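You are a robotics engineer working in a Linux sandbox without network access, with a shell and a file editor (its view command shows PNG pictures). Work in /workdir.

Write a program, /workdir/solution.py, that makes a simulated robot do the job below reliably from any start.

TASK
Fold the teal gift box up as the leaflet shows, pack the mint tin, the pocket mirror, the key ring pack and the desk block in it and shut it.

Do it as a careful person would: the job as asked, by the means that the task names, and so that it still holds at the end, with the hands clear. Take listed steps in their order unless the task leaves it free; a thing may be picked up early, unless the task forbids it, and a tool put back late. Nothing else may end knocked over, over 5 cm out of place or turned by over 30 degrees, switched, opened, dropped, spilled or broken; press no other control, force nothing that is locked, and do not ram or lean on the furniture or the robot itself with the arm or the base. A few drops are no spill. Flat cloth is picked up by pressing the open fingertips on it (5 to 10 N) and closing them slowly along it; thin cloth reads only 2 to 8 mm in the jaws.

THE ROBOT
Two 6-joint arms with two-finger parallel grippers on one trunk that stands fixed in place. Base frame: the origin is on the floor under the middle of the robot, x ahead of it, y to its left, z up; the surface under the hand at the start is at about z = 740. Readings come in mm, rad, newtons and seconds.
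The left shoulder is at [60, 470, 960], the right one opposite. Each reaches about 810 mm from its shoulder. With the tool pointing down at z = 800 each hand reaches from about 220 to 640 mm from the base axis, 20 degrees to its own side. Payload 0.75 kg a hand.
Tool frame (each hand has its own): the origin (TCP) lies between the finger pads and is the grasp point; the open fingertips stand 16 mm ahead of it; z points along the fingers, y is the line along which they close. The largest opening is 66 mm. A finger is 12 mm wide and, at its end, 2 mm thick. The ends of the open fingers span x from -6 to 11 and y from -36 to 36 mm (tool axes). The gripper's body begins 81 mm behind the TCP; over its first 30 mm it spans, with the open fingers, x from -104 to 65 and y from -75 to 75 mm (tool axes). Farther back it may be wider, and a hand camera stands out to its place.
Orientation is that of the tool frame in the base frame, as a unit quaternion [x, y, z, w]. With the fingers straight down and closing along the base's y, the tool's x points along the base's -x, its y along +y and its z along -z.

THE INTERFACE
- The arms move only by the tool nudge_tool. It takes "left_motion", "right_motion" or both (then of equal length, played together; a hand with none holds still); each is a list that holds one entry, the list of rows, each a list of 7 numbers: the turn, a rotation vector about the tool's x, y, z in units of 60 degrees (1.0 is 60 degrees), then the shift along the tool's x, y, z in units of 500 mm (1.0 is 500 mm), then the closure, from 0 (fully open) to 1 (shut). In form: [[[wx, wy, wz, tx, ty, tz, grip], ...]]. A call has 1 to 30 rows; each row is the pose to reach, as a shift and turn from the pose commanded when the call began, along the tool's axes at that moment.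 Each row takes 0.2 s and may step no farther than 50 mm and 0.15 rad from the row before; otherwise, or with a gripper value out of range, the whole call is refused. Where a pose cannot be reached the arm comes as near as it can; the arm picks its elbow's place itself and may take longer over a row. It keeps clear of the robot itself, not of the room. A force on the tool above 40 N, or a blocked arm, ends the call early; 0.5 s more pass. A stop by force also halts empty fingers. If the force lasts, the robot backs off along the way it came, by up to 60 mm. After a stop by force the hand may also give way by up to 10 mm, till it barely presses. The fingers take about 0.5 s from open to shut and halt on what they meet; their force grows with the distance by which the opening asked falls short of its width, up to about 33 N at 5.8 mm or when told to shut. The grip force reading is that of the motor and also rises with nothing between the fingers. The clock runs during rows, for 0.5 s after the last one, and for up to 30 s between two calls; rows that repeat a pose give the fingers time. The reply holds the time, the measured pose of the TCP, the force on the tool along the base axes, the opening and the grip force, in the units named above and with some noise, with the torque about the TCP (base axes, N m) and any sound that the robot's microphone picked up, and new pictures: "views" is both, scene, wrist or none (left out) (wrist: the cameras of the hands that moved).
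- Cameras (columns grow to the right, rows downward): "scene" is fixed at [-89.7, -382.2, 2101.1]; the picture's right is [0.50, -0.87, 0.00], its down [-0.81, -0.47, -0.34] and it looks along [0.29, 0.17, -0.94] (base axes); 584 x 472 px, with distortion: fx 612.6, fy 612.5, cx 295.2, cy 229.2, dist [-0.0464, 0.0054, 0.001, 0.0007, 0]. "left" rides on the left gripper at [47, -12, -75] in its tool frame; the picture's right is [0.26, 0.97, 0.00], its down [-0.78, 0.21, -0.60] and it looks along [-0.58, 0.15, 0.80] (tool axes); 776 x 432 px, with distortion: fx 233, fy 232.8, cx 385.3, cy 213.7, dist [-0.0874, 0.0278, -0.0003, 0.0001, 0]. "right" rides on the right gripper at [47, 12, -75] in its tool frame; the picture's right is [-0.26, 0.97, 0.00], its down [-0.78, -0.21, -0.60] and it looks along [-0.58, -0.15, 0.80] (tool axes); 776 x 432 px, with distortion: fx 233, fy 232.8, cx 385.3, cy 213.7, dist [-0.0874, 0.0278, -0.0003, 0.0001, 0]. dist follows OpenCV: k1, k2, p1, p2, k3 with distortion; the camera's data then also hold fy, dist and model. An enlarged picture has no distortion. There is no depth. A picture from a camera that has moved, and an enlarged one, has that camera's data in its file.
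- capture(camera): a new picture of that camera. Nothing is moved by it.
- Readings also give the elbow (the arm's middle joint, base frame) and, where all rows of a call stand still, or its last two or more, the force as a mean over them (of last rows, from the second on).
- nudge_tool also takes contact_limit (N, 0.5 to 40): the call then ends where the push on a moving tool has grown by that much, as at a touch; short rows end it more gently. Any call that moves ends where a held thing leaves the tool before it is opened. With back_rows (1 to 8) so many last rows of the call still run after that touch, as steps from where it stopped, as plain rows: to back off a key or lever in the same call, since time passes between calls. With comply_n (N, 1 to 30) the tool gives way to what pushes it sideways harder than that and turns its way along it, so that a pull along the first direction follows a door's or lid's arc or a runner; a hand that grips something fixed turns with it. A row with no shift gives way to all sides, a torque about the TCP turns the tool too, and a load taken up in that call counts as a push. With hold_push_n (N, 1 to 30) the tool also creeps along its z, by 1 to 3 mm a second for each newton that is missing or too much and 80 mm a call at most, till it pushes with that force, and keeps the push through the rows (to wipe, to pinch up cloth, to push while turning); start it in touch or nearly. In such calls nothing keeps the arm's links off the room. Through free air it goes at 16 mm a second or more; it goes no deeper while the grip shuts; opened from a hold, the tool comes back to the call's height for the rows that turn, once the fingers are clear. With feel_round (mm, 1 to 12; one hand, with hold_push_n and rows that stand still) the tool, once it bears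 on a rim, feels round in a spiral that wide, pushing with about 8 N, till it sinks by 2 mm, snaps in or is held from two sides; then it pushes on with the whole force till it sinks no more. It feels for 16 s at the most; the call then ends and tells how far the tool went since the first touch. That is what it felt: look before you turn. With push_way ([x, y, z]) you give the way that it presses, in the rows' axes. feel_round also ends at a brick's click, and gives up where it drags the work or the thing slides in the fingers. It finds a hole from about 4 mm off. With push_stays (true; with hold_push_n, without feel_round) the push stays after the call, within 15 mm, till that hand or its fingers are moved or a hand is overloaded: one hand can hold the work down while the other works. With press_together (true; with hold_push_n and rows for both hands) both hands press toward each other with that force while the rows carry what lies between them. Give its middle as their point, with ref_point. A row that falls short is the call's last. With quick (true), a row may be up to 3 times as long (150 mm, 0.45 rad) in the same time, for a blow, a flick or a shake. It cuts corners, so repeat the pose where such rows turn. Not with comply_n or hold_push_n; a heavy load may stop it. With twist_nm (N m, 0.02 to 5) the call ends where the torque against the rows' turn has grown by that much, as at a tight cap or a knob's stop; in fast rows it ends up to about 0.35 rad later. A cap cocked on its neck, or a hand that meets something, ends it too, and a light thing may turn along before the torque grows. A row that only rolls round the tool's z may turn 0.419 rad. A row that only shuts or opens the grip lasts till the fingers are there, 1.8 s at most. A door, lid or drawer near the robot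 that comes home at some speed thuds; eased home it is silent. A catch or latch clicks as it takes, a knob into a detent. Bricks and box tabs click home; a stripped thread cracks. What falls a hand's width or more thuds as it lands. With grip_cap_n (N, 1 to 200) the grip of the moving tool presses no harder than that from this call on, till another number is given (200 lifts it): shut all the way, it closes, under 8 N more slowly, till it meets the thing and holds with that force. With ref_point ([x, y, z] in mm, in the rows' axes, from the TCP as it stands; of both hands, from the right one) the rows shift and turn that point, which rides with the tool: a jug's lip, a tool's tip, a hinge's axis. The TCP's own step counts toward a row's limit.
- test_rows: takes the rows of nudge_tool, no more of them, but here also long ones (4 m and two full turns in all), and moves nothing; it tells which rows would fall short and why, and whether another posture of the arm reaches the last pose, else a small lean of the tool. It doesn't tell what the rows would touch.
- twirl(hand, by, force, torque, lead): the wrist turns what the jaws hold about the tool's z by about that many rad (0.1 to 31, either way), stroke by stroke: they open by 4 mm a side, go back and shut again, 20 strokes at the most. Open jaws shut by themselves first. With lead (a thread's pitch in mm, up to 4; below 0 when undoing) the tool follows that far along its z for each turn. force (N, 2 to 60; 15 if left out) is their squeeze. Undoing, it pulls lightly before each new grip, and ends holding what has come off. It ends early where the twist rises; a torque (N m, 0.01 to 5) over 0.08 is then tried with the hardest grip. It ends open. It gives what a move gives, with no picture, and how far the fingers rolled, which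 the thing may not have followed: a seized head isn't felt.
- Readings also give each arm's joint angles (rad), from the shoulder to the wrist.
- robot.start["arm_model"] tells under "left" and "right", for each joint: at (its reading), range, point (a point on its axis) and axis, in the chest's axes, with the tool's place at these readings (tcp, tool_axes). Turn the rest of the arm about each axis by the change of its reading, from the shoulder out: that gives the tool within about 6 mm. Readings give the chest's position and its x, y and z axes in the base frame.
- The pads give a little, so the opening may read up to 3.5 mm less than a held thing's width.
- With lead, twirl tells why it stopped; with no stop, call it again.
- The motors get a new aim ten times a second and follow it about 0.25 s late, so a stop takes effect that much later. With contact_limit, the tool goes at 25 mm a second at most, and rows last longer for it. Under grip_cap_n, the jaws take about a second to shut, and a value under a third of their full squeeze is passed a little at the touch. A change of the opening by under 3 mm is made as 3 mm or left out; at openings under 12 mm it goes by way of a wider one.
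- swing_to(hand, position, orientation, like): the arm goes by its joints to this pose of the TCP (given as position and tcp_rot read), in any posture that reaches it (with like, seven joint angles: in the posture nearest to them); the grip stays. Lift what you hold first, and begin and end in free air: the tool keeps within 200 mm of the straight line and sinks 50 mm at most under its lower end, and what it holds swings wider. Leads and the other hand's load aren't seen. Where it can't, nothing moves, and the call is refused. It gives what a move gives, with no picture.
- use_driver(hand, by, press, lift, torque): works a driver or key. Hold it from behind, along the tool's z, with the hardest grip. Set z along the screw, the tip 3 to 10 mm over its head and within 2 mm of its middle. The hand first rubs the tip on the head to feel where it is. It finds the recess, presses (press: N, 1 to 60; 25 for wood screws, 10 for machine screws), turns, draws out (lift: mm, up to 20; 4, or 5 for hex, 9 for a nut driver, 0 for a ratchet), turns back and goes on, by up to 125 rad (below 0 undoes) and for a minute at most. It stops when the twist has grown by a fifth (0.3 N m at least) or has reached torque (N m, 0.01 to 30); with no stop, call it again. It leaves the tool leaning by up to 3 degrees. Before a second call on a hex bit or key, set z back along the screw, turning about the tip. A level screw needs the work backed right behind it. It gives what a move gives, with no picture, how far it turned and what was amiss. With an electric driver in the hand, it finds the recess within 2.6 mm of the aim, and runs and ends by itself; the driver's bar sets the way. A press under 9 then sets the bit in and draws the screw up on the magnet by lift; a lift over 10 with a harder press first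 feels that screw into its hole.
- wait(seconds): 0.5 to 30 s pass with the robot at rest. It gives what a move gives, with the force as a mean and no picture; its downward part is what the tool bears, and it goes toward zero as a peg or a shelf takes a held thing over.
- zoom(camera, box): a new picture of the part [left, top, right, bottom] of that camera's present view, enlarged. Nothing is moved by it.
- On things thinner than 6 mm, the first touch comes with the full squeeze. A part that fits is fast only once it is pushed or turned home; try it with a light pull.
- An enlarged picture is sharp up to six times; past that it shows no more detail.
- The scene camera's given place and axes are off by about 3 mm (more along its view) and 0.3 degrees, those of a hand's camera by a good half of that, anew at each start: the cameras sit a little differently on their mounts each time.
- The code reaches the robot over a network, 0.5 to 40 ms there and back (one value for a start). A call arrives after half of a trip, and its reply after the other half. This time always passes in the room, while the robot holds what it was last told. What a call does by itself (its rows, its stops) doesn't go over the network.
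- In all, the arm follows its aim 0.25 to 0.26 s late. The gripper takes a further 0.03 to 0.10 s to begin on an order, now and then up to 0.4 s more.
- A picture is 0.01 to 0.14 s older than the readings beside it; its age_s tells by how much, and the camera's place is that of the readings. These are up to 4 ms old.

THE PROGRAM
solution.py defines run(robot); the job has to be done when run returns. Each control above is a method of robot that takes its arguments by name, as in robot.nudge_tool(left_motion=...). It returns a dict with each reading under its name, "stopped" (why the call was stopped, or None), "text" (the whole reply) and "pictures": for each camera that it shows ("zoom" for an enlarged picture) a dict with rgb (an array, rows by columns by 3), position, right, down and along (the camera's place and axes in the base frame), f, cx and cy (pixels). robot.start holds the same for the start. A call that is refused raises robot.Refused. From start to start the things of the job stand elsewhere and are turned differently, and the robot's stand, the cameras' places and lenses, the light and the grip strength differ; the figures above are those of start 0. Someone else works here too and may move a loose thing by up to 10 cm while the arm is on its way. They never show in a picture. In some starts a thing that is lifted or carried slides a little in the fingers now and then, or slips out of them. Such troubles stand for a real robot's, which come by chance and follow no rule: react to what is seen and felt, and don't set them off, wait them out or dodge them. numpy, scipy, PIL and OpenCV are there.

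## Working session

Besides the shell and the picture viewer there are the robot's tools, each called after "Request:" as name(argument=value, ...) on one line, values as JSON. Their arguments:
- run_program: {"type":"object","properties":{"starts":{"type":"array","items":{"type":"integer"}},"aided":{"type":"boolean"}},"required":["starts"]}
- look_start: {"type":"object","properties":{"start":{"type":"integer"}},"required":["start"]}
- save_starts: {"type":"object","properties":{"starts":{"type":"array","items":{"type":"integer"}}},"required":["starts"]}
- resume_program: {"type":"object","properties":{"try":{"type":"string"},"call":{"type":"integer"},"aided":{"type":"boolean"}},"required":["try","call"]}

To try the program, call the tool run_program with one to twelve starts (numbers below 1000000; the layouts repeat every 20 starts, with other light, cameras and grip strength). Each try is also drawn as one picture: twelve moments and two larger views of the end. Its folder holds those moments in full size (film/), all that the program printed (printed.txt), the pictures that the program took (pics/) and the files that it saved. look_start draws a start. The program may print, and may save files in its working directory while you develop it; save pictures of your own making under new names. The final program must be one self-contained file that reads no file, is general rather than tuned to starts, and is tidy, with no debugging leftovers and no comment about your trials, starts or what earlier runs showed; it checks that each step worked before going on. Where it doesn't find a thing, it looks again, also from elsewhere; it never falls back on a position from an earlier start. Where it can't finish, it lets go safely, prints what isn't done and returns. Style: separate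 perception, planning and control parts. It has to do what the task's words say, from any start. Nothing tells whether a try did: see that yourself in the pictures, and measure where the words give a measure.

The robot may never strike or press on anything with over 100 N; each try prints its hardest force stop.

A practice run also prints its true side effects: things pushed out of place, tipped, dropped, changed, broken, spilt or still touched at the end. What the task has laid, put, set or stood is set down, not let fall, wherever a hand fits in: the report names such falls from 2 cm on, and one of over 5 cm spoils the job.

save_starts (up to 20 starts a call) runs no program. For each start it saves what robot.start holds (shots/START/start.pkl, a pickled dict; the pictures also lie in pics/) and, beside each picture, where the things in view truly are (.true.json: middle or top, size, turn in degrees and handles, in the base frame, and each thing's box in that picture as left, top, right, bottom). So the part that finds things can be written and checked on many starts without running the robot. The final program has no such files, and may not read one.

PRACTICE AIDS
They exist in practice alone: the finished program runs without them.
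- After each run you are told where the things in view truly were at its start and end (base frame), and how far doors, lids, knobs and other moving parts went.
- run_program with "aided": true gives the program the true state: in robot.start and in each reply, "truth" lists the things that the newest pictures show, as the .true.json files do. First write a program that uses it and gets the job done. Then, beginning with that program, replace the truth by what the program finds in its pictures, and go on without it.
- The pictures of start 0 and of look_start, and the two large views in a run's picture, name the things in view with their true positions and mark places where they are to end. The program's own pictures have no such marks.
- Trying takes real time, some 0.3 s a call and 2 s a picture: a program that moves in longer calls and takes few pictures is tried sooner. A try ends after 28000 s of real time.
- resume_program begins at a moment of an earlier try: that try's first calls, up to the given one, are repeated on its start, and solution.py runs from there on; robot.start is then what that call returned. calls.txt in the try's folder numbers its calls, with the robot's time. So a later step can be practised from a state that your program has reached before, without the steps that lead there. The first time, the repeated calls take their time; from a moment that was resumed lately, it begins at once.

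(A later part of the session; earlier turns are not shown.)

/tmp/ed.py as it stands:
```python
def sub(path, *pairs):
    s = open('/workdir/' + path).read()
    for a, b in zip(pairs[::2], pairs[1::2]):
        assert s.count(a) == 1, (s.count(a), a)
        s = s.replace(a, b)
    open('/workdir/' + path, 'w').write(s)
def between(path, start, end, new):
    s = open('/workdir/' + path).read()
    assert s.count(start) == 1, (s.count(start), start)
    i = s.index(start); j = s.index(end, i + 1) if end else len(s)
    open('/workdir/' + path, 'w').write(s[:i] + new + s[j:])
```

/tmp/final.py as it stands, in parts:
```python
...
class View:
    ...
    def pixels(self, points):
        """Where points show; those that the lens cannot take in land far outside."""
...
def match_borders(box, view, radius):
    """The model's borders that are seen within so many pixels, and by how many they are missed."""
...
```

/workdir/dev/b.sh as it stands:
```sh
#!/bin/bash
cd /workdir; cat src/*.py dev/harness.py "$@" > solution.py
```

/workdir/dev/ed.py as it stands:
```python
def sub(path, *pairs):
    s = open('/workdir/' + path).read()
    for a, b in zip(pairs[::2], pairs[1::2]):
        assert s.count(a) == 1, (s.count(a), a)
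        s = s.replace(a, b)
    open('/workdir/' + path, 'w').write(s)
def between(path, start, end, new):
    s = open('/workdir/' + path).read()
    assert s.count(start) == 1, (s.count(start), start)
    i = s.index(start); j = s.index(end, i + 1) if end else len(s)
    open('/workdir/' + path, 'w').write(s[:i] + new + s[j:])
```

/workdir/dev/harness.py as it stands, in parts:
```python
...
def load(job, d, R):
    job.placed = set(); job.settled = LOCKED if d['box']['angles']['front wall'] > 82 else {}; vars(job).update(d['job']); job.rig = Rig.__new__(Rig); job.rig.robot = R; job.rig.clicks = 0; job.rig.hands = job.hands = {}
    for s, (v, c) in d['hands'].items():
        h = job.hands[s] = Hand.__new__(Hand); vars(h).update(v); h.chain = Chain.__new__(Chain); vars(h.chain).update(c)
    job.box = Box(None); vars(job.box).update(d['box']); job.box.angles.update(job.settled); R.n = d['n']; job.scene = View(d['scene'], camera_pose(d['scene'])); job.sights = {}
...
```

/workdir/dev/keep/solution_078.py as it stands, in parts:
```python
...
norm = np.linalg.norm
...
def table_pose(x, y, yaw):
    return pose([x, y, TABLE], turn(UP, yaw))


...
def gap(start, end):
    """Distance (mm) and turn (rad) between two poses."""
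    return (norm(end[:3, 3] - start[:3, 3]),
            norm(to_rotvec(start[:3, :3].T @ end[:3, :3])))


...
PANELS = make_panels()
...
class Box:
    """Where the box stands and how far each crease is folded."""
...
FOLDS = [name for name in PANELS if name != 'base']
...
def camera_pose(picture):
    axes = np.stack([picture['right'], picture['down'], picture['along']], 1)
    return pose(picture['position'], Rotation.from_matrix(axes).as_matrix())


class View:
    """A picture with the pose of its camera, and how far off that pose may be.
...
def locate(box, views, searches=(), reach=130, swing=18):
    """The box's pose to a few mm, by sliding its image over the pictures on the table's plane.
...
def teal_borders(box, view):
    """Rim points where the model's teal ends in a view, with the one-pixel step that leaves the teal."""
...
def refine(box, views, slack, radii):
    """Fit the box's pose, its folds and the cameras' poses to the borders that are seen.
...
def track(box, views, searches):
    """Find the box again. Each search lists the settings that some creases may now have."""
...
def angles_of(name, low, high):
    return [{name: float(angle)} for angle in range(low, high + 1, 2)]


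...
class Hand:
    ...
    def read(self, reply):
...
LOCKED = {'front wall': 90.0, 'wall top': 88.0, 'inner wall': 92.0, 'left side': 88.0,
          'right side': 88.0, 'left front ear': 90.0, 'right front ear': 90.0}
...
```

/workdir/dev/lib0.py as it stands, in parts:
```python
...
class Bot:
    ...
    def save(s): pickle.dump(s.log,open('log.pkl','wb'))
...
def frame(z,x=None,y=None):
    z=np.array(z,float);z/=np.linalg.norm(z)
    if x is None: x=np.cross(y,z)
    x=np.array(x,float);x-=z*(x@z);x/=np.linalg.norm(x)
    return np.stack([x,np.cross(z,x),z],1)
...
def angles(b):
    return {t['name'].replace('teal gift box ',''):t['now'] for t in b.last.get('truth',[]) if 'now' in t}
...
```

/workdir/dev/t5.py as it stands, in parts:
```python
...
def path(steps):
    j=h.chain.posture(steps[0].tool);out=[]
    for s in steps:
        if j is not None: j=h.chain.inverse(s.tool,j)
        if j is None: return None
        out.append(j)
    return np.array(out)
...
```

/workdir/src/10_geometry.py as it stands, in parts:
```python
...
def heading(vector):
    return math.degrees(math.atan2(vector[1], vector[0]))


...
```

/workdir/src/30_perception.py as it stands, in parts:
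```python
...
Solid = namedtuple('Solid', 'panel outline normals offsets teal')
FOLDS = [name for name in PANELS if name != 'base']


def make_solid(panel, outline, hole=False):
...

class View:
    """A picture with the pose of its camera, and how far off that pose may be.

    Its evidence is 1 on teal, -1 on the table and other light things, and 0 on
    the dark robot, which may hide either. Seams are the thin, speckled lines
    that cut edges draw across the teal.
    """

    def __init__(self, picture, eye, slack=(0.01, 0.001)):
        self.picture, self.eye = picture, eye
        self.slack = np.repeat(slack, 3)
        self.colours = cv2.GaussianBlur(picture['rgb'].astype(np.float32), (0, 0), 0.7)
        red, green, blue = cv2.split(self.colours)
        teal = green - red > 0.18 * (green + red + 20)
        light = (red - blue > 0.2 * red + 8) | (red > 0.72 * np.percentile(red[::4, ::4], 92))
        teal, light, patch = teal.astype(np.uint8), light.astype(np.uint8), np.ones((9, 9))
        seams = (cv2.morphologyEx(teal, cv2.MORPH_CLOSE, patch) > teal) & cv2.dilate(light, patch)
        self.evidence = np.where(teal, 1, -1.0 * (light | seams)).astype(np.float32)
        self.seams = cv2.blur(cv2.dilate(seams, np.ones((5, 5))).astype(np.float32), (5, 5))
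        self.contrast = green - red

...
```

View /tmp/m154.png

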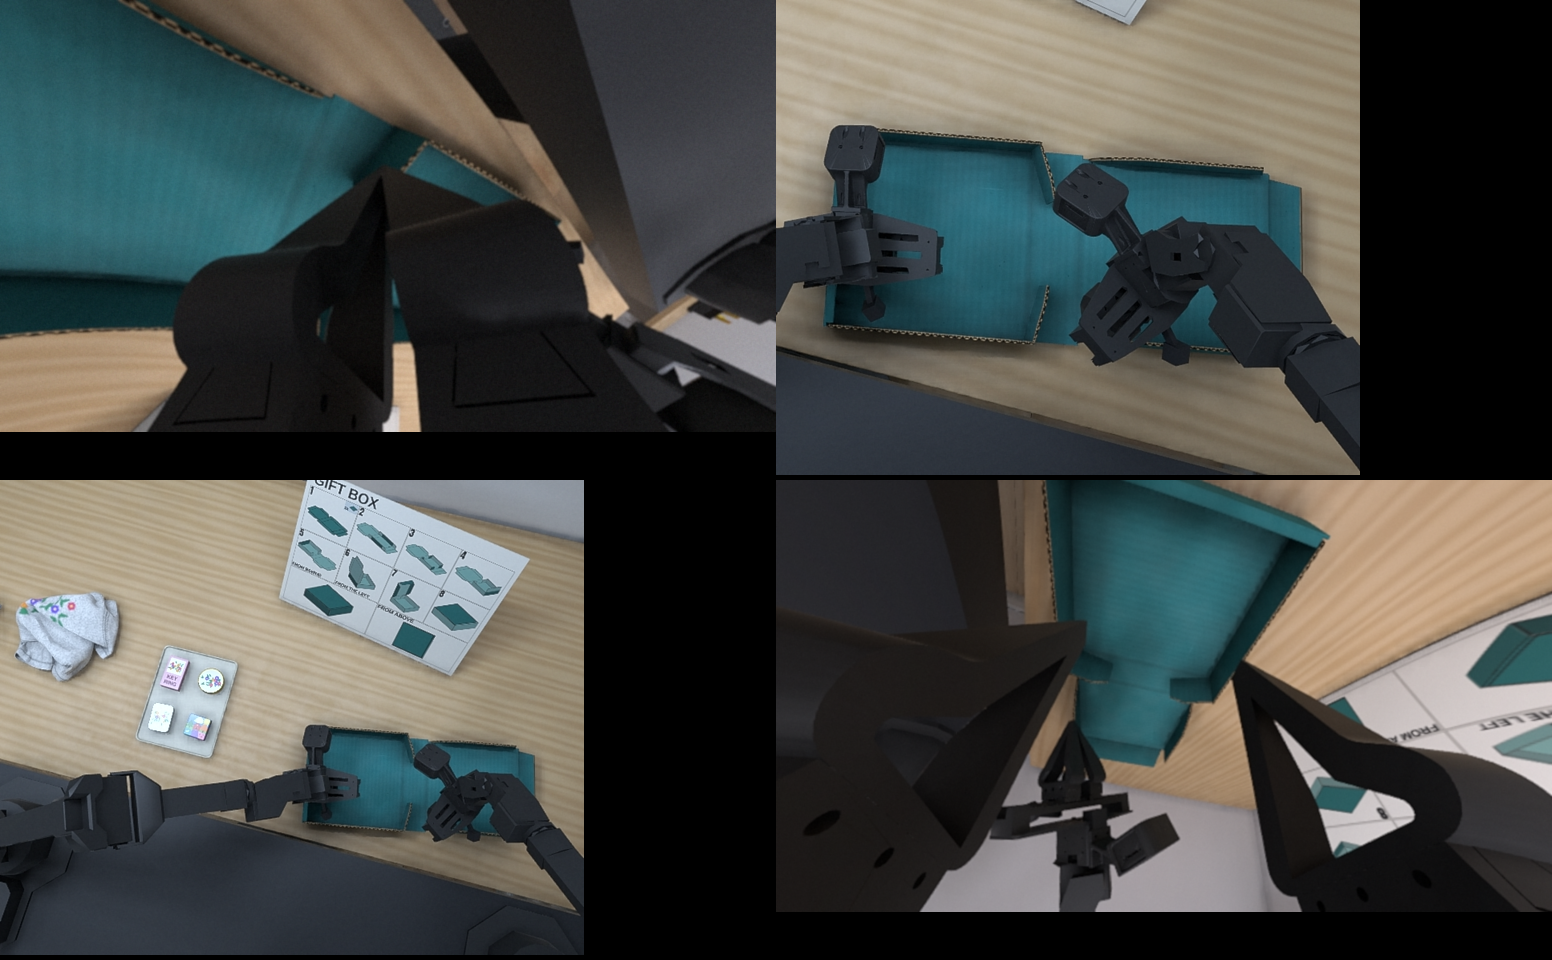

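```bash
cd /workdir; cat > dev/e34.py <<'EOF'
import sys, json, glob
sys.path.insert(0,'/workdir')
src=open('/workdir/dev/keep/solution_078.py').read() if len(sys.argv)<2 else ''.join(open(f).read() for f in sorted(glob.glob('src/*.py')))
exec(src)
from PIL import Image
d='runs/078_start154/pics/'
def pic(n):
    p=json.load(open(d+n+'.json')); p['rgb']=np.array(Image.open(d+n+'.png').convert('RGB')); return p
A={n:0.0 for n in FOLDS}; A.update(LOCKED); A.update({'right back ear':75,'left back ear':71,'right lid wing':94,'left lid wing':91,'lid flap':68})
box=Box(table_pose(324,-118,190),A)
S=[angles_of('right back ear',30,116)]
names=sorted(f.split('/')[-1][:-4] for f in glob.glob(d+'*.png'))
for i,n in enumerate(names):
    if n.endswith('right') and int(n[:3])>690:
        z=pic(names[i+1]); h=pic(n)
        sv=View(z,camera_pose(z))
        f=track(box,[sv],S)
        hv=View(h,camera_pose(h),(15,4))
        g=refine(f.box,[hv],np.full(3+len(FOLDS),0.001),(40,30,20,14,10,7,5,4,3,2,2))
        both=track(f.box,[View(h,g.eyes[0],(1.5,.4)),sv],S)
        print(n,'scene',f.matches,f.box.frame[:2,3].round(),'borders',len(teal_borders(f.box,sv)[0]),'hand',g.matches,'both',both.matches,round(gap(both.box.frame,f.box.frame)[0],1))
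        if names[i+2].endswith('zoom'):
            w=pic(names[i+2]); wv=View(w,camera_pose(w))
            print('   wide',track(Box(locate(box,[wv],S,reach=280,swing=60),A),[wv],S).matches)
EOF
python3 dev/e34.py; grep -h " r \[" runs/072_start*/out.txt | grep "rbe=\|lbe=" | grep -o "\[[0-9]*, [0-9]*\].*" | awk -F'[][, ]+' '{m=($2>$3?$2:$3); print m, $2, $3}' | sort -n | head -20 | tr '\n' ';'; echo;  grep -h " [rl] \[" runs/072_start*/out.txt | grep -o "\[[0-9]*, [0-9]*\].*" | awk -F'[][, ]+' '{m=($2>$3?$2:$3); print m, $0}' | sort -n | head -30
```

```text
698_right scene [38] [ 322. -125.] borders 598 hand [38] both [37, 40] 0.1
   wide [65]
716_right scene [41] [ 321. -124.] borders 601 hand [28] both [31, 34] 0.1
   wide [71]
732_right scene [37] [ 321. -123.] borders 599 hand [33] both [25, 38] 0.1
   wide [70]
749_right scene [36] [ 320. -122.] borders 600 hand [37] both [39, 37] 0.1
   wide [78]
765_right scene [36] [ 320. -122.] borders 600 hand [46] both [46, 36] 0.2
   wide [90]
781_right scene [36] [ 320. -121.] borders 602 hand [53] both [47, 36] 0.5
   wide [87]
798_right scene [40] [ 319. -120.] borders 601 hand [54] both [56, 41] 0.2
   wide [77]
814_right scene [36] [ 319. -120.] borders 603 hand [50] both [48, 34] 0.3
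   wide [81]
171 85 171;181 133 181;182 182 169;187 75 187;188 103 188;188 70 188;191 60 191;191 72 191;192 73 192;194 120 194;194 41 194;195 96 195;196 106 196;196 37 196;198 94 198;199 40 199;200 40 200;201 101 201;202 96 202;204 35 204;
128 [119, 128] iw=92(87!) bw=87 l=91(94!) lf=75(86!)
137 [93, 137] iw=92(87!) bw=89 l=95 lf=65(86!)
171 [85, 171] ls=77(90!) lfe=0(-21!) lbe=-1(-21!)
180 [111, 180] llw=78
181 [133, 181] rbe=75
182 [182, 169] lbe=68(72!) llw=92
184 [137, 184] rlw=6(8!)
187 [75, 187] lbe=95
188 [103, 188] rbe=94
188 [70, 188] lbe=70
191 [60, 191] lbe=92
191 [72, 191] lbe=70
192 [68, 192] 
192 [73, 192] lbe=87
194 [120, 194] rbe=91
194 [41, 194] lbe=95
195 [96, 195] rbe=91
196 [106, 196] rbe=73
196 [37, 196] wt=88(93!) iw=92(86!) rbe=74
197 [121, 197] bw=91(87!) l=94 lf=69(86!)
197 [135, 197] bw=88 l=93 lf=72(86!) rlw=95(91!)
197 [93, 197] llw=47(50!)
198 [142, 198] rlw=-2
198 [94, 198] rbe=91
199 [40, 199] wt=88(93!) iw=92(86!) rbe=94
200 [200, 197] wt=88(93!) iw=92(86!) bw=36 l=3 lf=65(61!)
200 [200, 200] wt=88(93!) iw=92(86!) bw=36 l=3 lf=67(61!)
200 [40, 200] lbe=95
201 [101, 201] rbe=91
201 [199, 201] wt=88(93!) iw=92(86!) bw=36 l=3 lf=65(61!)
```

```bash
cd /workdir; cat > dev/e35.py <<'EOF'
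exec(open('dev/e34.py').read().split('names=')[0])
z=pic('815_zoom'); sv=View(z,camera_pose(z)); f=track(box,[sv],S)
print(f.matches,{k:round(v) for k,v in f.box.angles.items()},f.box.frame[:2,3],heading(f.box.frame[:3,0]))
ev=np.dstack([(sv.evidence<0)*255,(sv.evidence>0)*255,sv.evidence*0]).astype(np.uint8)
im=cv2.resize(z['rgb'],None,fx=2,fy=2,interpolation=cv2.INTER_NEAREST)
P=teal_borders(f.box,sv)[0]
for p in sv.pixels(P): cv2.circle(im,(int(2*p[0]+1),int(2*p[1]+1)),1,(255,0,0),-1)
P,_,_,m=match_borders(f.box,sv,2)
for p in sv.pixels(P): cv2.circle(im,(int(2*p[0]+1),int(2*p[1]+1)),2,(255,255,0),-1)
Image.fromarray(np.vstack([im[200:800],cv2.resize(ev,None,fx=2,fy=2,interpolation=cv2.INTER_NEAREST)[200:800]])).save('/tmp/e.png')
c=sv.colours
print(np.percentile(c[::4,::4,0],92))
print(c[335:365,200].astype(int).tolist())
print(c[120:140,200].astype(int).tolist())
EOF
python3 dev/e35.py
```

```text
[36] {'front wall': 90, 'wall top': 88, 'inner wall': 92, 'back wall': 0, 'lid': 0, 'lid flap': 68, 'right side': 88, 'left side': 87, 'right front ear': 90, 'left front ear': 90, 'right back ear': 76, 'left back ear': 71, 'right lid wing': 94, 'left lid wing': 90} [ 318.67740189 -119.86990949] -170.2377110563595
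178.28455
[[40, 67, 72], [69, 84, 82], [94, 96, 87], [95, 90, 77], [96, 90, 76], [66, 60, 49], [45, 40, 31], [45, 40, 33], [47, 43, 35], [51, 47, 38], [55, 51, 42], [57, 52, 44], [58, 54, 45], [61, 56, 48], [64, 60, 51], [68, 63, 54], [73, 68, 58], [80, 75, 64], [87, 81, 70], [91, 85, 74], [97, 90, 78], [104, 97, 84], [110, 102, 88], [113, 104, 89], [114, 104, 88], [115, 104, 89], [117, 106, 89], [119, 108, 91], [121, 110, 92], [122, 111, 94]]
[[164, 156, 137], [161, 152, 133], [158, 148, 130], [155, 144, 126], [152, 141, 123], [150, 139, 120], [149, 139, 120], [150, 139, 120], [150, 140, 121], [150, 140, 121], [150, 141, 121], [148, 138, 119], [144, 135, 117], [142, 133, 116], [143, 134, 118], [132, 123, 108], [85, 78, 64], [66, 60, 49], [82, 82, 73], [60, 70, 66]]
```

View /tmp/e.png

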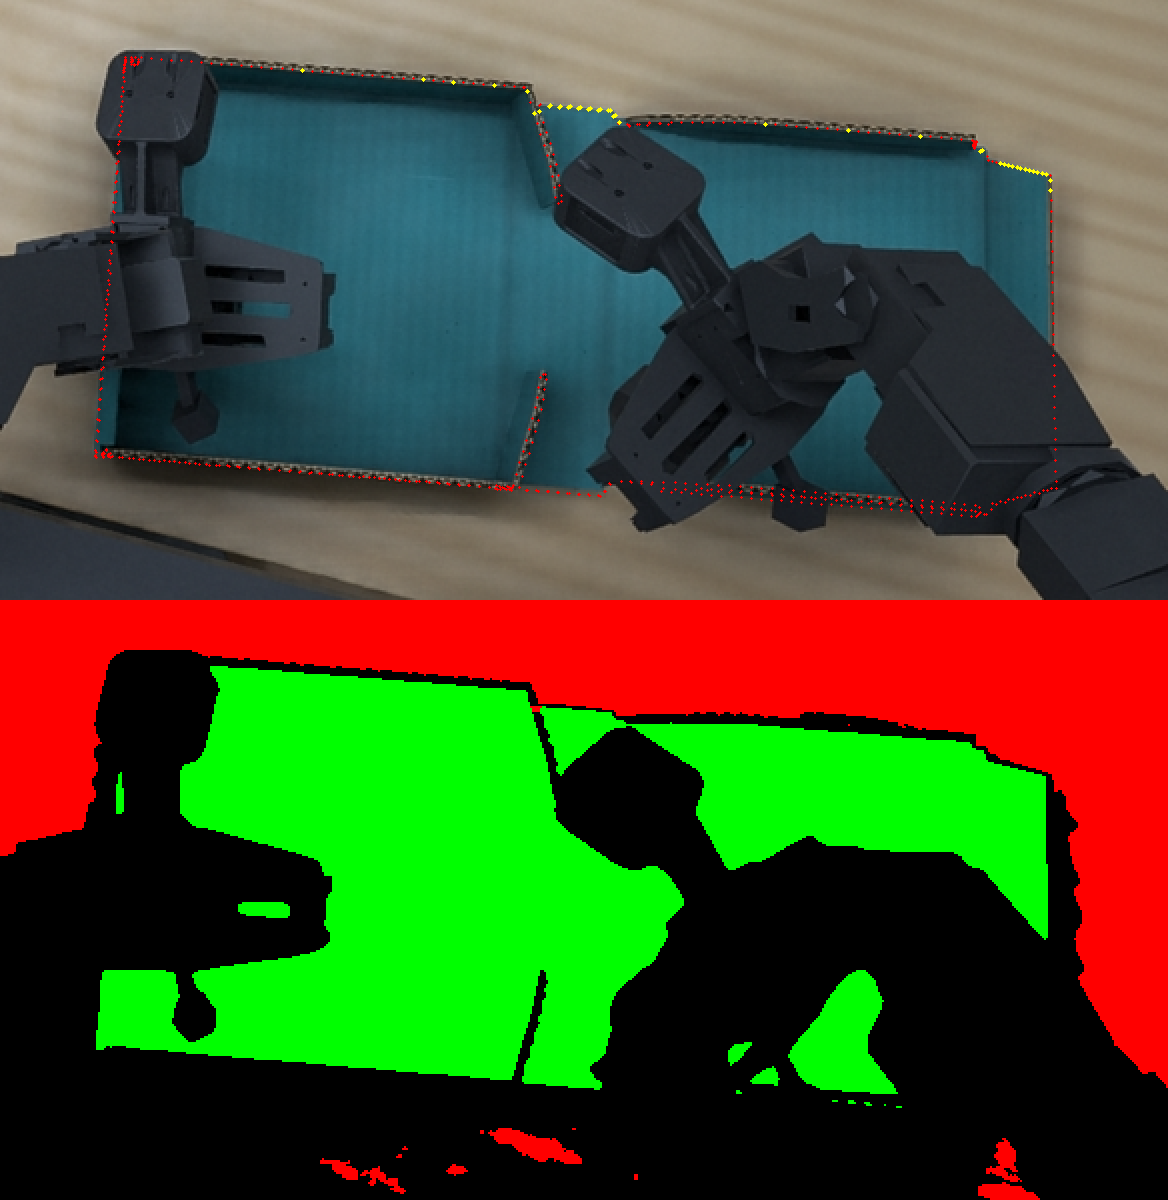

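```bash
cd /workdir; cat > dev/e36.py <<'EOF'
import glob, numpy as np, cv2
from PIL import Image
def stats(f):
    c=cv2.GaussianBlur(np.array(Image.open(f).convert('RGB')).astype(np.float32),(0,0),.7)[::4,::4]
    r,g,b=c[...,0],c[...,1],c[...,2]
    bright=r>0.72*np.percentile(r,92)
    q=(r-b)/(r+1)
    dark=(c.max(2)<80)&~(g-r>0.18*(g+r+20))
    return np.percentile(q[bright],70), np.median(q[dark]) if dark.any() else 0
rows=[]
for d in sorted(glob.glob('runs/07[128]_start*')):
    out=[]
    for cam in ('zoom','left','right'):
        F=sorted(glob.glob(d+'/pics/*_%s.png'%cam))
        F=F[::max(len(F)//14,1)]
        S=np.array([stats(f) for f in F])
        out.append((np.percentile(S[:,0],[0,50,100]),np.median(S[:,1])))
    rows.append((out[0][0][1],d[5:],out))
for _,d,out in sorted(rows):
    print(d,' | '.join('%.2f %.2f %.2f r%+.2f'%(*a,b) for a,b in out))
EOF
python3 dev/e36.py
```

```text
078_start154 0.21 0.22 0.23 r-0.30 | 0.30 0.32 0.33 r+0.07 | 0.05 0.31 0.34 r+0.03
078_start148 0.28 0.30 0.31 r-0.10 | 0.28 0.30 0.32 r+0.10 | 0.33 0.35 0.39 r+0.12
071_start106 0.29 0.30 0.31 r-0.12 | 0.28 0.30 0.31 r+0.05 | 0.33 0.37 0.40 r+0.12
071_start100 0.30 0.31 0.32 r-0.09 | 0.40 0.41 0.42 r+0.22 | 0.38 0.41 0.44 r+0.19
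078_start157 0.30 0.31 0.32 r-0.03 | 0.30 0.33 0.34 r+0.12 | 0.19 0.36 0.43 r+0.21
072_start128 0.30 0.32 0.33 r-0.06 | 0.31 0.32 0.33 r+0.10 | 0.07 0.33 0.33 r+0.05
071_start103 0.32 0.32 0.33 r-0.07 | 0.25 0.31 0.33 r+0.09 | 0.27 0.32 0.37 r+0.07
071_start109 0.31 0.33 0.34 r-0.07 | 0.36 0.38 0.39 r+0.18 | 0.07 0.32 0.37 r+0.02
071_start101 0.32 0.33 0.34 r-0.10 | 0.13 0.35 0.36 r+0.13 | 0.09 0.36 0.39 r+0.09
072_start24 0.32 0.33 0.35 r-0.05 | 0.29 0.31 0.33 r+0.07 | 0.33 0.34 0.38 r+0.11
072_start118 0.31 0.33 0.34 r-0.04 | 0.33 0.34 0.35 r+0.12 | 0.33 0.36 0.39 r+0.11
071_start111 0.33 0.34 0.35 r-0.01 | 0.33 0.36 0.38 r+0.24 | 0.31 0.34 0.39 r+0.13
071_start107 0.32 0.35 0.36 r-0.03 | 0.31 0.32 0.33 r+0.05 | 0.37 0.39 0.42 r+0.18
078_start153 0.33 0.35 0.36 r-0.05 | 0.31 0.32 0.34 r+0.06 | 0.41 0.43 0.47 r+0.26
071_start102 0.33 0.35 0.36 r+0.00 | 0.28 0.29 0.29 r+0.06 | 0.21 0.22 0.27 r-0.11
071_start110 0.34 0.35 0.36 r-0.03 | 0.36 0.37 0.38 r+0.17 | 0.35 0.37 0.40 r+0.12
072_start102 0.32 0.35 0.36 r+0.00 | 0.28 0.29 0.31 r+0.06 | 0.19 0.23 0.27 r-0.10
078_start159 0.34 0.36 0.36 r+0.02 | 0.29 0.39 0.43 r+0.25 | 0.20 0.41 0.45 r+0.22
072_start116 0.34 0.36 0.37 r-0.02 | 0.33 0.33 0.34 r+0.08 | 0.07 0.35 0.39 r+0.07
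078_start152 0.34 0.36 0.37 r+0.00 | 0.35 0.42 0.45 r+0.30 | 0.19 0.38 0.43 r+0.15
072_start108 0.35 0.36 0.37 r+0.01 | 0.37 0.38 0.39 r+0.16 | 0.35 0.36 0.40 r+0.09
071_start108 0.35 0.37 0.37 r+0.01 | 0.37 0.37 0.38 r+0.17 | 0.34 0.37 0.38 r+0.11
078_start160 0.36 0.37 0.38 r-0.06 | 0.33 0.35 0.36 r+0.14 | 0.34 0.36 0.39 r+0.10
072_start122 0.36 0.37 0.38 r-0.02 | 0.37 0.38 0.39 r+0.19 | 0.31 0.32 0.36 r+0.04
071_start104 0.37 0.38 0.39 r-0.00 | 0.37 0.38 0.41 r+0.19 | 0.37 0.38 0.41 r+0.15
071_start105 0.37 0.38 0.39 r+0.00 | 0.35 0.36 0.38 r+0.12 | 0.36 0.38 0.41 r+0.13
078_start156 0.38 0.39 0.40 r+0.03 | 0.40 0.40 0.41 r+0.21 | 0.14 0.40 0.43 r+0.16
078_start161 0.39 0.40 0.40 r+0.02 | 0.14 0.36 0.38 r+0.13 | 0.09 0.36 0.41 r+0.11
072_start114 0.38 0.40 0.41 r+0.02 | 0.34 0.37 0.39 r+0.16 | 0.14 0.36 0.38 r+0.10
078_start155 0.39 0.40 0.40 r+0.06 | 0.34 0.40 0.41 r+0.18 | 0.18 0.40 0.44 r+0.16
078_start142 0.41 0.42 0.42 r+0.09 | 0.37 0.38 0.40 r+0.19 | 0.37 0.41 0.45 r+0.23
072_start30 0.41 0.42 0.43 r+0.10 | 0.40 0.41 0.42 r+0.26 | 0.40 0.43 0.46 r+0.25
072_start113 0.41 0.43 0.43 r+0.08 | 0.41 0.42 0.44 r+0.26 | 0.40 0.43 0.46 r+0.25
072_start115 0.42 0.43 0.44 r+0.06 | 0.33 0.39 0.39 r+0.19 | 0.23 0.38 0.41 r+0.14
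072_start119 0.43 0.44 0.45 r+0.12 | 0.42 0.44 0.46 r+0.28 | 0.13 0.38 0.42 r+0.14
078_start158 0.44 0.45 0.46 r+0.17 | 0.40 0.42 0.43 r+0.24 | 0.19 0.43 0.46 r+0.22
```

```bash
cd /workdir; cat > dev/e37.py <<'EOF'
import glob, numpy as np, cv2
from PIL import Image
from multiprocessing import Pool
def stats(f):
    c=cv2.GaussianBlur(np.array(Image.open(f).convert('RGB')).astype(np.float32),(0,0),.7)[::4,::4]
    r,g,b=c[...,0],c[...,1],c[...,2]
    q=b/(r+1)
    top=np.percentile(r,92)
    return np.percentile(q[r>0.72*top],5), np.percentile(q[r>0.5*top],8), np.percentile(q[r>70],8) if (r>70).any() else 1
def one(d):
    out=[]
    for cam in ('zoom','left','right'):
        F=sorted(glob.glob(d+'/pics/*_%s.png'%cam))
        out.append(np.array([stats(f) for f in F[::2 if cam=='zoom' else 1]]))
    return d[5:],out
with Pool(4) as p: R=p.map(one,sorted(glob.glob('runs/07[18]_start*')))
for k in range(3):
    print('estimator',k,'worst excess over own median',[round(max(o[c][:,k].max()-np.median(o[c][:,k]) for _,o in R),2) for c in range(3)])
for d,out in sorted(R,key=lambda x:-np.median(x[1][0][:,1])):
    print(d,' | '.join('%.2f %.2f %.2f'%tuple(np.percentile(S[:,1],[0,50,100])) for S in out))
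EOF
nproc; time python3 dev/e37.py
```

```text
2
estimator 0 worst excess over own median [np.float32(0.03), np.float32(0.04), np.float32(0.09)]
estimator 1 worst excess over own median [np.float32(0.03), np.float32(0.04), np.float32(0.1)]
estimator 2 worst excess over own median [np.float32(0.02), np.float32(0.05), np.float32(0.13)]
078_start154 0.74 0.74 0.75 | 0.63 0.64 0.65 | 0.62 0.65 0.68
078_start148 0.65 0.66 0.68 | 0.65 0.66 0.68 | 0.58 0.61 0.64
071_start106 0.65 0.66 0.68 | 0.66 0.67 0.68 | 0.56 0.60 0.62
078_start157 0.65 0.66 0.67 | 0.62 0.64 0.65 | 0.54 0.58 0.67
071_start100 0.64 0.65 0.66 | 0.54 0.56 0.57 | 0.53 0.56 0.58
071_start103 0.62 0.64 0.65 | 0.63 0.65 0.66 | 0.60 0.64 0.69
071_start101 0.62 0.63 0.64 | 0.60 0.61 0.62 | 0.58 0.61 0.66
071_start109 0.62 0.63 0.65 | 0.58 0.59 0.60 | 0.60 0.64 0.66
078_start153 0.61 0.62 0.63 | 0.63 0.65 0.65 | 0.50 0.54 0.55
071_start111 0.62 0.62 0.64 | 0.56 0.60 0.62 | 0.58 0.61 0.65
071_start102 0.62 0.62 0.63 | 0.66 0.68 0.68 | 0.69 0.73 0.75
071_start107 0.61 0.62 0.64 | 0.63 0.65 0.67 | 0.56 0.58 0.60
071_start110 0.61 0.62 0.63 | 0.58 0.60 0.61 | 0.57 0.60 0.62
078_start159 0.60 0.61 0.62 | 0.53 0.56 0.60 | 0.53 0.56 0.61
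078_start152 0.59 0.60 0.62 | 0.52 0.53 0.55 | 0.54 0.57 0.59
071_start108 0.60 0.60 0.61 | 0.58 0.60 0.60 | 0.58 0.60 0.62
078_start160 0.60 0.60 0.61 | 0.59 0.62 0.64 | 0.58 0.61 0.63
071_start104 0.58 0.59 0.60 | 0.56 0.58 0.59 | 0.56 0.59 0.61
071_start105 0.57 0.58 0.60 | 0.58 0.61 0.62 | 0.56 0.59 0.62
078_start156 0.57 0.58 0.59 | 0.55 0.57 0.57 | 0.55 0.57 0.60
078_start161 0.57 0.57 0.58 | 0.59 0.60 0.61 | 0.57 0.60 0.64
078_start155 0.57 0.57 0.58 | 0.56 0.57 0.58 | 0.54 0.56 0.58
078_start142 0.55 0.55 0.56 | 0.57 0.59 0.60 | 0.52 0.55 0.57
078_start158 0.50 0.52 0.54 | 0.54 0.55 0.57 | 0.52 0.54 0.59
real	0m56.729s
user	1m27.365s
sys	0m20.961s
```

```bash
cd /workdir; cat > /tmp/p.py <<'EOF'
exec(open('dev/ed.py').read())
sub('src/30_perception.py',
'''class View:
    """A picture with the pose of its camera, and how far off that pose may be.
''',
'''def light_things(red, blue):
    """Mask of what is bright or wood-coloured; a cool colour cast is measured on the table and taken out."""
    bright = red > 0.72 * np.percentile(red[::4, ::4], 92)
    table_blueness = np.percentile(blue[bright] / red[bright], 5)
    balanced = blue * TABLE_BLUENESS / max(table_blueness, TABLE_BLUENESS)
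    return bright | (red - balanced > 0.2 * red + 8)


class View:
    """A picture with the pose of its camera, and how far off that pose may be.
''',
'''        light = (red - blue > 0.2 * red + 8) | (red > 0.72 * np.percentile(red[::4, ::4], 92))
        teal, light, patch = teal.astype(np.uint8), light.astype(np.uint8), np.ones((9, 9))
''',
'''        teal, light, patch = teal.astype(np.uint8), light_things(red, blue).astype(np.uint8), np.ones((9, 9))
''',
'''FOLDS = [name for name in PANELS if name != 'base']
''',
'''FOLDS = [name for name in PANELS if name != 'base']
TABLE_BLUENESS = 0.61  # the wood's blue over its red in neutral light
''')
EOF
python3 /tmp/p.py; awk 'length>112' src/*.py; python3 dev/e34.py new
cat > dev/e38.py <<'EOF'
import sys, glob, pickle, numpy as np, cv2
from multiprocessing import Pool
cv2.setNumThreads(1)
OLD={};NEW={}
exec(open('dev/keep/solution_078.py').read(),OLD); exec(''.join(open(f).read() for f in sorted(glob.glob('src/*.py'))),NEW)
def one(a):
    f,cast=a
    d=pickle.load(open(f,'rb')); out=[]
    for M in (OLD,NEW):
        V=[]
        for p,eye,sl in d['views']:
            p=dict(p); rgb=cv2.imdecode(p['rgb'],1); p['rgb']=np.clip(rgb*np.array(cast),0,255).astype(np.uint8); V.append(M['View'](p,eye,sl))
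        fit=M['track'](M['Box'](*d['prior']),V,d['searches'])
        unk=[n for n in M['unknown_in'](d['searches']) if n in d['seen'] and n not in M['LOCKED'] or n in d['seen'] and d['prior'][1]['front wall']<80]
        out.append([np.linalg.norm((fit.box.frame-d['truth'][0])[:2,3]),max([abs(fit.box.angles[n]-d['truth'][1][n]) for n in unk]+[0]),*fit.matches])
    return out
with Pool(2) as P:
    for s,cast,k in ((102,(1,1,1),1),(128,(1,1,1),2),(24,(1,1,1),2),(118,(.92,1,1.08),2),(128,(.9,1,1.1),2)):
        F=sorted(glob.glob('runs/072_start%d/look_*.pkl'%s))[::k]
        R=np.array(P.map(one,[(f,cast) for f in F]))
        for i,n in enumerate(('old','new')):
            r=R[:,i]; print(s,cast,n,len(r),'pos med %.1f max %.1f'%(np.median(r[:,0]),r[:,0].max()),'ang med %.1f n>8: %d max %.0f'%(np.median(r[:,1]),(r[:,1]>8).sum(),r[:,1].max()),'hand min %d med %d'%(r[:,2].min(),np.median(r[:,2])),'scene min %d med %d'%(r[:,3].min(),np.median(r[:,3])),flush=True)
EOF
OMP_NUM_THREADS=1 OPENBLAS_NUM_THREADS=1 timeout 540 python3 dev/e38.py
```

```text
698_right scene [222] [ 326. -124.] borders 601 hand [71] both [74, 215] 0.1
   wide [367]
716_right scene [237] [ 325. -124.] borders 600 hand [72] both [73, 232] 0.1
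   wide [397]
732_right scene [232] [ 325. -123.] borders 600 hand [70] both [63, 229] 0.3
   wide [395]
749_right scene [227] [ 324. -122.] borders 599 hand [77] both [83, 229] 0.1
   wide [404]
765_right scene [232] [ 324. -122.] borders 600 hand [88] both [83, 225] 0.0
   wide [397]
781_right scene [227] [ 323. -121.] borders 598 hand [106] both [111, 222] 0.1
   wide [401]
798_right scene [231] [ 323. -120.] borders 599 hand [110] both [106, 230] 0.1
   wide [402]
814_right scene [240] [ 322. -119.] borders 601 hand [85] both [98, 237] 0.2
   wide [408]
102 (1, 1, 1) old 94 pos med 3.1 max 4.0 ang med 0.7 n>8: 0 max 7 hand min 10 med 76 scene min 84 med 230
102 (1, 1, 1) new 94 pos med 3.1 max 4.0 ang med 0.6 n>8: 1 max 8 hand min 43 med 137 scene min 95 med 234
128 (1, 1, 1) old 47 pos med 2.6 max 5.1 ang med 1.0 n>8: 0 max 8 hand min 10 med 71 scene min 116 med 266
128 (1, 1, 1) new 47 pos med 2.5 max 4.1 ang med 1.0 n>8: 1 max 11 hand min 24 med 87 scene min 176 med 337
24 (1, 1, 1) old 40 pos med 4.8 max 5.9 ang med 0.6 n>8: 0 max 5 hand min 44 med 98 scene min 143 med 392
24 (1, 1, 1) new 40 pos med 4.7 max 5.5 ang med 0.6 n>8: 0 max 5 hand min 50 med 112 scene min 167 med 399
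118 (0.92, 1, 1.08) old 39 pos med 0.9 max 2.0 ang med 1.1 n>8: 2 max 82 hand min 9 med 57 scene min 66 med 324
118 (0.92, 1, 1.08) new 39 pos med 0.8 max 1.4 ang med 0.9 n>8: 1 max 30 hand min 28 med 103 scene min 158 med 380
128 (0.9, 1, 1.1) old 47 pos med 2.7 max 4.8 ang med 1.9 n>8: 9 max 41 hand min 6 med 49 scene min 45 med 258
128 (0.9, 1, 1.1) new 47 pos med 2.4 max 4.0 ang med 1.2 n>8: 2 max 14 hand min 29 med 94 scene min 149 med 307
```

```bash
cd /workdir
cat > dev/e39.py <<'EOF'
exec(open('dev/e38.py').read().split('def one')[0])
def one(a):
    f,cast=a
    d=pickle.load(open(f,'rb')); out=[]
    for M in (OLD,NEW):
        V=[]
        for p,eye,sl in d['views']:
            p=dict(p); rgb=cv2.imdecode(p['rgb'],1); p['rgb']=np.clip(rgb*np.array(cast),0,255).astype(np.uint8); V.append(M['View'](p,eye,sl))
        fit=M['track'](M['Box'](*d['prior']),V,d['searches'])
        unk=[n for n in M['unknown_in'](d['searches']) if n in d['seen'] and (n not in M['LOCKED'] or d['prior'][1]['front wall']<80)]
        out.append({n:(round(fit.box.angles[n]),round(d['truth'][1][n])) for n in unk if abs(fit.box.angles[n]-d['truth'][1][n])>7})
    return f,out
with Pool(2) as P:
    for s,cast,k in ((128,(1,1,1),1),(118,(.92,1,1.08),2),(118,(1,1,1),2)):
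        for f,o in P.map(one,[(f,cast) for f in sorted(glob.glob('runs/072_start%d/look_*.pkl'%s))[::k]]):
            if any(o): print(f[5:],cast,'old',o[0],'new',o[1],flush=True)
EOF
OMP_NUM_THREADS=1 OPENBLAS_NUM_THREADS=1 timeout 400 python3 dev/e39.py
python3 - <<'EOF'
from PIL import Image, ImageDraw
import glob
out=Image.new('RGB',(4*440,3*356))
for i,d in enumerate(sorted(glob.glob('runs/078_start*'))):
    F=sorted(glob.glob(d+'/pics/*_left.png'))
    im=Image.open(d+'/film.png').convert('RGB').crop((1000-4,400,1244,600)).resize((440,356))
    ImageDraw.Draw(im).text((5,5),d[-3:],fill=(255,255,0)); out.paste(im,((i%4)*440,(i//4)*356))
out.save('/tmp/ends.png')
EOF
```

```text
072_start128/look_0390.pkl (1, 1, 1) old {} new {'inner wall': (64, 56)}
072_start128/look_0399.pkl (1, 1, 1) old {'inner wall': (48, 56)} new {'wall top': (21, 11), 'inner wall': (45, 56)}
072_start128/look_0416.pkl (1, 1, 1) old {'inner wall': (46, 56)} new {'wall top': (24, 11), 'inner wall': (39, 56)}
072_start118/look_0217.pkl (0.92, 1, 1.08) old {'right front ear': (-10, 21)} new {'right front ear': (-9, 21)}
072_start118/look_0302.pkl (0.92, 1, 1.08) old {'right back ear': (-6, 76)} new {}
072_start118/look_0217.pkl (1, 1, 1) old {'right front ear': (-9, 21)} new {'right front ear': (-9, 21)}
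072_start118/look_0340.pkl (1, 1, 1) old {'inner wall': (35, 43)} new {'inner wall': (34, 43)}
```

View /tmp/ends.png

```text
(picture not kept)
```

```bash
cd /workdir; dev/b.sh; timeout 500 python3 dev/dry.py 3 2>&1 | tail -2; cat src/*.py > solution.py; python3 -m py_compile solution.py && rm -rf dev/keep/src_079 && cp -r src dev/keep/src_079 && cp solution.py dev/keep/solution_079.py; diff dev/keep/solution_078.py solution.py
```

```text
3 sim 960 ['\n', 'DONE\n']
216a217
> TABLE_BLUENESS = 0.61  # the wood's blue over its red in neutral light
272a274,281
> def light_things(red, blue):
>     """Mask of what is bright or wood-coloured; a cool colour cast is measured on the table and taken out."""
>     bright = red > 0.72 * np.percentile(red[::4, ::4], 92)
>     table_blueness = np.percentile(blue[bright] / red[bright], 5)
>     balanced = blue * TABLE_BLUENESS / max(table_blueness, TABLE_BLUENESS)
>     return bright | (red - balanced > 0.2 * red + 8)
> 
> 
287,288c296
<         light = (red - blue > 0.2 * red + 8) | (red > 0.72 * np.percentile(red[::4, ::4], 92))
<         teal, light, patch = teal.astype(np.uint8), light.astype(np.uint8), np.ones((9, 9))
---
>         teal, light, patch = teal.astype(np.uint8), light_things(red, blue).astype(np.uint8), np.ones((9, 9))
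```

Request:
run_program(starts=[154,163,164,165,166,167,168,169,170,171,174], aided=false)

```text
start 154: the program ran to its end; ended at 1617 s after 736 calls; force stops 1, the hardest at 40 N; side effects: none; picture: runs/079_start154/film.png
truly, at the start (base frame, mm): teal gift box middle [384.0, -36.0, 741.0], turned -177.0 degrees; mint tin middle [348.0, 310.0, 752.0], turned -87.0 degrees; teal gift box inside top [384.0, -38.0, 743.0], turned -177.0 degrees; pocket mirror middle [452.0, 230.0, 752.0], turned -70.0 degrees; key ring pack middle [450.0, 312.0, 752.0], turned -93.0 degrees; desk block middle [348.0, 230.0, 752.0], turned -94.0 degrees; teal gift box front wall middle [379.0, 91.0, 741.0], turned to -0.0 degrees (shut 90.0, open 0.0); teal gift box right side middle [263.0, -41.0, 741.0], turned to 0.0 degrees (shut 90.0, open 0.0); teal gift box wall top middle [377.0, 119.0, 741.0], turned to -0.0 degrees (shut 90.0, open 0.0); teal gift box right front ear middle [257.0, 86.0, 741.0], turned to -0.0 degrees (shut 90.0, open 0.0); teal gift box inner wall middle [376.0, 147.0, 741.0], turned to 0.0 degrees (shut 90.0, open 0.0); teal gift box left side middle [506.0, -30.0, 741.0], turned to 0.0 degrees (shut 90.0, open 0.0); teal gift box back wall middle [390.0, -163.0, 741.0], turned to -0.0 degrees (shut 90.0, open 0.0); teal gift box left front ear middle [500.0, 97.0, 741.0], turned to -0.0 degrees (shut 90.0, open 0.0); teal gift box right back ear middle [269.0, -167.0, 741.0], turned to 0.0 degrees (shut 90.0, open 0.0); order tray middle [400.0, 270.0, 744.0], turned -90.0 degrees
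truly, at the end (base frame, mm): teal gift box middle [328.0, -125.0, 741.0], turned -171.0 degrees; teal gift box inside top [328.0, -127.0, 743.0], turned -171.0 degrees; teal gift box right back ear middle [276.0, -232.0, 767.0], turned to 93.3 degrees (shut 90.0, open 0.0); teal gift box back wall middle [345.0, -226.0, 767.0], turned to 88.0 degrees (shut 90.0, open 0.0); order tray middle [400.0, 270.0, 744.0], turned -90.0 degrees; teal gift box lid middle [329.0, -132.0, 788.0], turned to 93.9 degrees (shut 90.0, open 0.0); teal gift box right lid wing middle [238.0, -144.0, 768.0], turned to 91.6 degrees (shut 90.0, open 0.0); teal gift box right side middle [233.0, -141.0, 767.0], turned to 89.7 degrees (shut 90.0, open 0.0); teal gift box left lid wing middle [418.0, -114.0, 768.0], turned to 94.3 degrees (shut 90.0, open 0.0); teal gift box left side middle [423.0, -109.0, 767.0], turned to 89.7 degrees (shut 90.0, open 0.0); teal gift box wall top middle [312.0, -28.0, 792.0], turned to 88.8 degrees (shut 90.0, open 0.0); teal gift box right front ear middle [245.0, -39.0, 767.0], turned to 89.6 degrees (shut 90.0, open 0.0); teal gift box lid flap middle [313.0, -36.0, 764.0], turned to 85.9 degrees (shut 90.0, open 0.0); teal gift box inner wall middle [312.0, -32.0, 767.0], turned to 90.4 degrees (shut 90.0, open 0.0); white printed t-shirt middle [486.0, 565.0, 764.0], its own corners (two of the hem, then the upper outer ends) [[479.0, 595.0, 741.0], [467.0, 573.0, 741.0], [510.0, 516.0, 741.0], [406.0, 581.0, 747.0]], the middle of its top edge [547.0, 566.0, 750.0], 23% lying open; teal gift box front wall middle [311.0, -24.0, 767.0], turned to 89.4 degrees (shut 90.0, open 0.0)
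truly, parts that move: teal gift box front wall turns from 90 (shut) to 0 (open) degrees: -0 at the start, -0.1 to 90.7 on the way, 89.4 at the end; teal gift box right side turns from 90 (shut) to 0 (open) degrees: 0 at the start, 0 to 149.2 on the way, 89.7 at the end; teal gift box wall top turns from 90 (shut) to 0 (open) degrees: -0 at the start, -0.2 to 92.7 on the way, 88.8 at the end; teal gift box right front ear turns from 90 (shut) to 0 (open) degrees: -0 at the start, -38.8 to 138 on the way, 89.6 at the end; teal gift box inner wall turns from 90 (shut) to 0 (open) degrees: 0 at the start, 0 to 126 on the way, 90.4 at the end; teal gift box left side turns from 90 (shut) to 0 (open) degrees: 0 at the start, 0 to 153.6 on the way, 89.7 at the end; teal gift box back wall turns from 90 (shut) to 0 (open) degrees: -0 at the start, -1.9 to 90.6 on the way, 88 at the end; teal gift box left front ear turns from 90 (shut) to 0 (open) degrees: -0 at the start, -54.8 to 135.5 on the way, 89.6 at the end
The box is folded, packed and shut.

start 163: the program ran to its end; ended at 1628 s after 751 calls; force stops 0; side effects: none; picture: runs/079_start163/film.png
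truly, at the start (base frame, mm): teal gift box middle [319.0, -169.0, 741.0], turned 170.0 degrees; mint tin middle [349.0, 263.0, 752.0], turned -100.0 degrees; teal gift box inside top [318.0, -171.0, 743.0], turned 170.0 degrees; pocket mirror middle [431.0, 161.0, 752.0], turned -83.0 degrees; key ring pack middle [448.0, 241.0, 752.0], turned -106.0 degrees; desk block middle [330.0, 185.0, 752.0], turned -107.0 degrees; order tray middle [390.0, 212.0, 744.0], turned -103.0 degrees; teal gift box front wall middle [340.0, -44.0, 741.0], turned to -0.0 degrees (shut 90.0, open 0.0); teal gift box right front ear middle [220.0, -23.0, 741.0], turned to -0.0 degrees (shut 90.0, open 0.0); white printed t-shirt middle [436.0, 465.0, 764.0], its own corners (two of the hem, then the upper outer ends) [[429.0, 495.0, 741.0], [417.0, 473.0, 741.0], [460.0, 416.0, 741.0], [356.0, 481.0, 747.0]], the middle of its top edge [497.0, 466.0, 750.0], 23% lying open; teal gift box wall top middle [345.0, -16.0, 741.0], turned to -0.0 degrees (shut 90.0, open 0.0); teal gift box inner wall middle [349.0, 11.0, 741.0], turned to 0.0 degrees (shut 90.0, open 0.0); teal gift box right side middle [199.0, -149.0, 741.0], turned to 0.0 degrees (shut 90.0, open 0.0); teal gift box left front ear middle [460.0, -64.0, 741.0], turned to -0.0 degrees (shut 90.0, open 0.0); teal gift box left side middle [439.0, -189.0, 741.0], turned to 0.0 degrees (shut 90.0, open 0.0); teal gift box back wall middle [297.0, -294.0, 741.0], turned to -0.0 degrees (shut 90.0, open 0.0)
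truly, at the end (base frame, mm): teal gift box middle [328.0, -131.0, 741.0], turned -170.0 degrees; teal gift box inside top [328.0, -132.0, 743.0], turned -170.0 degrees; teal gift box back wall middle [346.0, -231.0, 767.0], turned to 88.1 degrees (shut 90.0, open 0.0); teal gift box lid middle [329.0, -137.0, 788.0], turned to 93.9 degrees (shut 90.0, open 0.0); order tray middle [395.0, 200.0, 744.0], turned -103.0 degrees; teal gift box right lid wing middle [240.0, -150.0, 768.0], turned to 96.4 degrees (shut 90.0, open 0.0); white printed t-shirt middle [436.0, 465.0, 764.0], its own corners (two of the hem, then the upper outer ends) [[429.0, 495.0, 741.0], [417.0, 473.0, 741.0], [460.0, 416.0, 741.0], [356.0, 481.0, 747.0]], the middle of its top edge [497.0, 466.0, 750.0], 23% lying open; teal gift box right side middle [233.0, -148.0, 767.0], turned to 89.7 degrees (shut 90.0, open 0.0); teal gift box left lid wing middle [418.0, -118.0, 768.0], turned to 92.9 degrees (shut 90.0, open 0.0); teal gift box left side middle [423.0, -114.0, 767.0], turned to 89.6 degrees (shut 90.0, open 0.0); teal gift box wall top middle [311.0, -34.0, 791.0], turned to 91.1 degrees (shut 90.0, open 0.0); teal gift box lid flap middle [312.0, -42.0, 764.0], turned to 86.0 degrees (shut 90.0, open 0.0); teal gift box inner wall middle [311.0, -37.0, 767.0], turned to 88.1 degrees (shut 90.0, open 0.0); teal gift box front wall middle [310.0, -30.0, 767.0], turned to 89.4 degrees (shut 90.0, open 0.0); gift box leaflet middle [624.0, -210.0, 873.0], turned -89.0 degrees
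truly, parts that move: teal gift box front wall turns from 90 (shut) to 0 (open) degrees: -0 at the start, -0.1 to 90.7 on the way, 89.4 at the end; teal gift box right front ear turns from 90 (shut) to 0 (open) degrees: -0 at the start, -42 to 147.2 on the way, 89.6 at the end; teal gift box wall top turns from 90 (shut) to 0 (open) degrees: -0 at the start, -0.2 to 92.5 on the way, 91.1 at the end; teal gift box inner wall turns from 90 (shut) to 0 (open) degrees: 0 at the start, 0 to 122.6 on the way, 88.1 at the end; teal gift box right side turns from 90 (shut) to 0 (open) degrees: 0 at the start, 0 to 150.2 on the way, 89.7 at the end; teal gift box left front ear turns from 90 (shut) to 0 (open) degrees: -0 at the start, -34.7 to 138.2 on the way, 89.6 at the end; teal gift box left side turns from 90 (shut) to 0 (open) degrees: 0 at the start, 0 to 149.9 on the way, 89.6 at the end; teal gift box back wall turns from 90 (shut) to 0 (open) degrees: -0 at the start, -0.8 to 90.7 on the way, 88.1 at the end
The box is folded, packed and shut.

start 164: the program ran to its end; ended at 1707 s after 777 calls; force stops 0; side effects: none; picture: runs/079_start164/film.png
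truly, at the start (base frame, mm): teal gift box middle [328.0, -100.0, 741.0], turned 165.0 degrees; mint tin middle [298.0, 260.0, 752.0], turned -87.0 degrees; teal gift box inside top [328.0, -102.0, 743.0], turned 165.0 degrees; pocket mirror middle [402.0, 180.0, 752.0], turned -70.0 degrees; key ring pack middle [400.0, 262.0, 752.0], turned -93.0 degrees; desk block middle [298.0, 180.0, 752.0], turned -94.0 degrees; order tray middle [350.0, 220.0, 744.0], turned -90.0 degrees; teal gift box front wall middle [361.0, 22.0, 741.0], turned to -0.0 degrees (shut 90.0, open 0.0); teal gift box wall top middle [368.0, 50.0, 741.0], turned to -0.0 degrees (shut 90.0, open 0.0); teal gift box left side middle [446.0, -131.0, 741.0], turned to 0.0 degrees (shut 90.0, open 0.0); white printed t-shirt middle [436.0, 516.0, 764.0], its own corners (two of the hem, then the upper outer ends) [[429.0, 545.0, 741.0], [417.0, 523.0, 741.0], [459.0, 466.0, 741.0], [356.0, 532.0, 747.0]], the middle of its top edge [497.0, 516.0, 750.0], 23% lying open; teal gift box inner wall middle [375.0, 77.0, 741.0], turned to 0.0 degrees (shut 90.0, open 0.0); teal gift box left front ear middle [478.0, -8.0, 741.0], turned to -0.0 degrees (shut 90.0, open 0.0); teal gift box right side middle [211.0, -69.0, 741.0], turned to 0.0 degrees (shut 90.0, open 0.0); teal gift box right front ear middle [243.0, 54.0, 741.0], turned to -0.0 degrees (shut 90.0, open 0.0); teal gift box back wall middle [296.0, -223.0, 741.0], turned to -0.0 degrees (shut 90.0, open 0.0)
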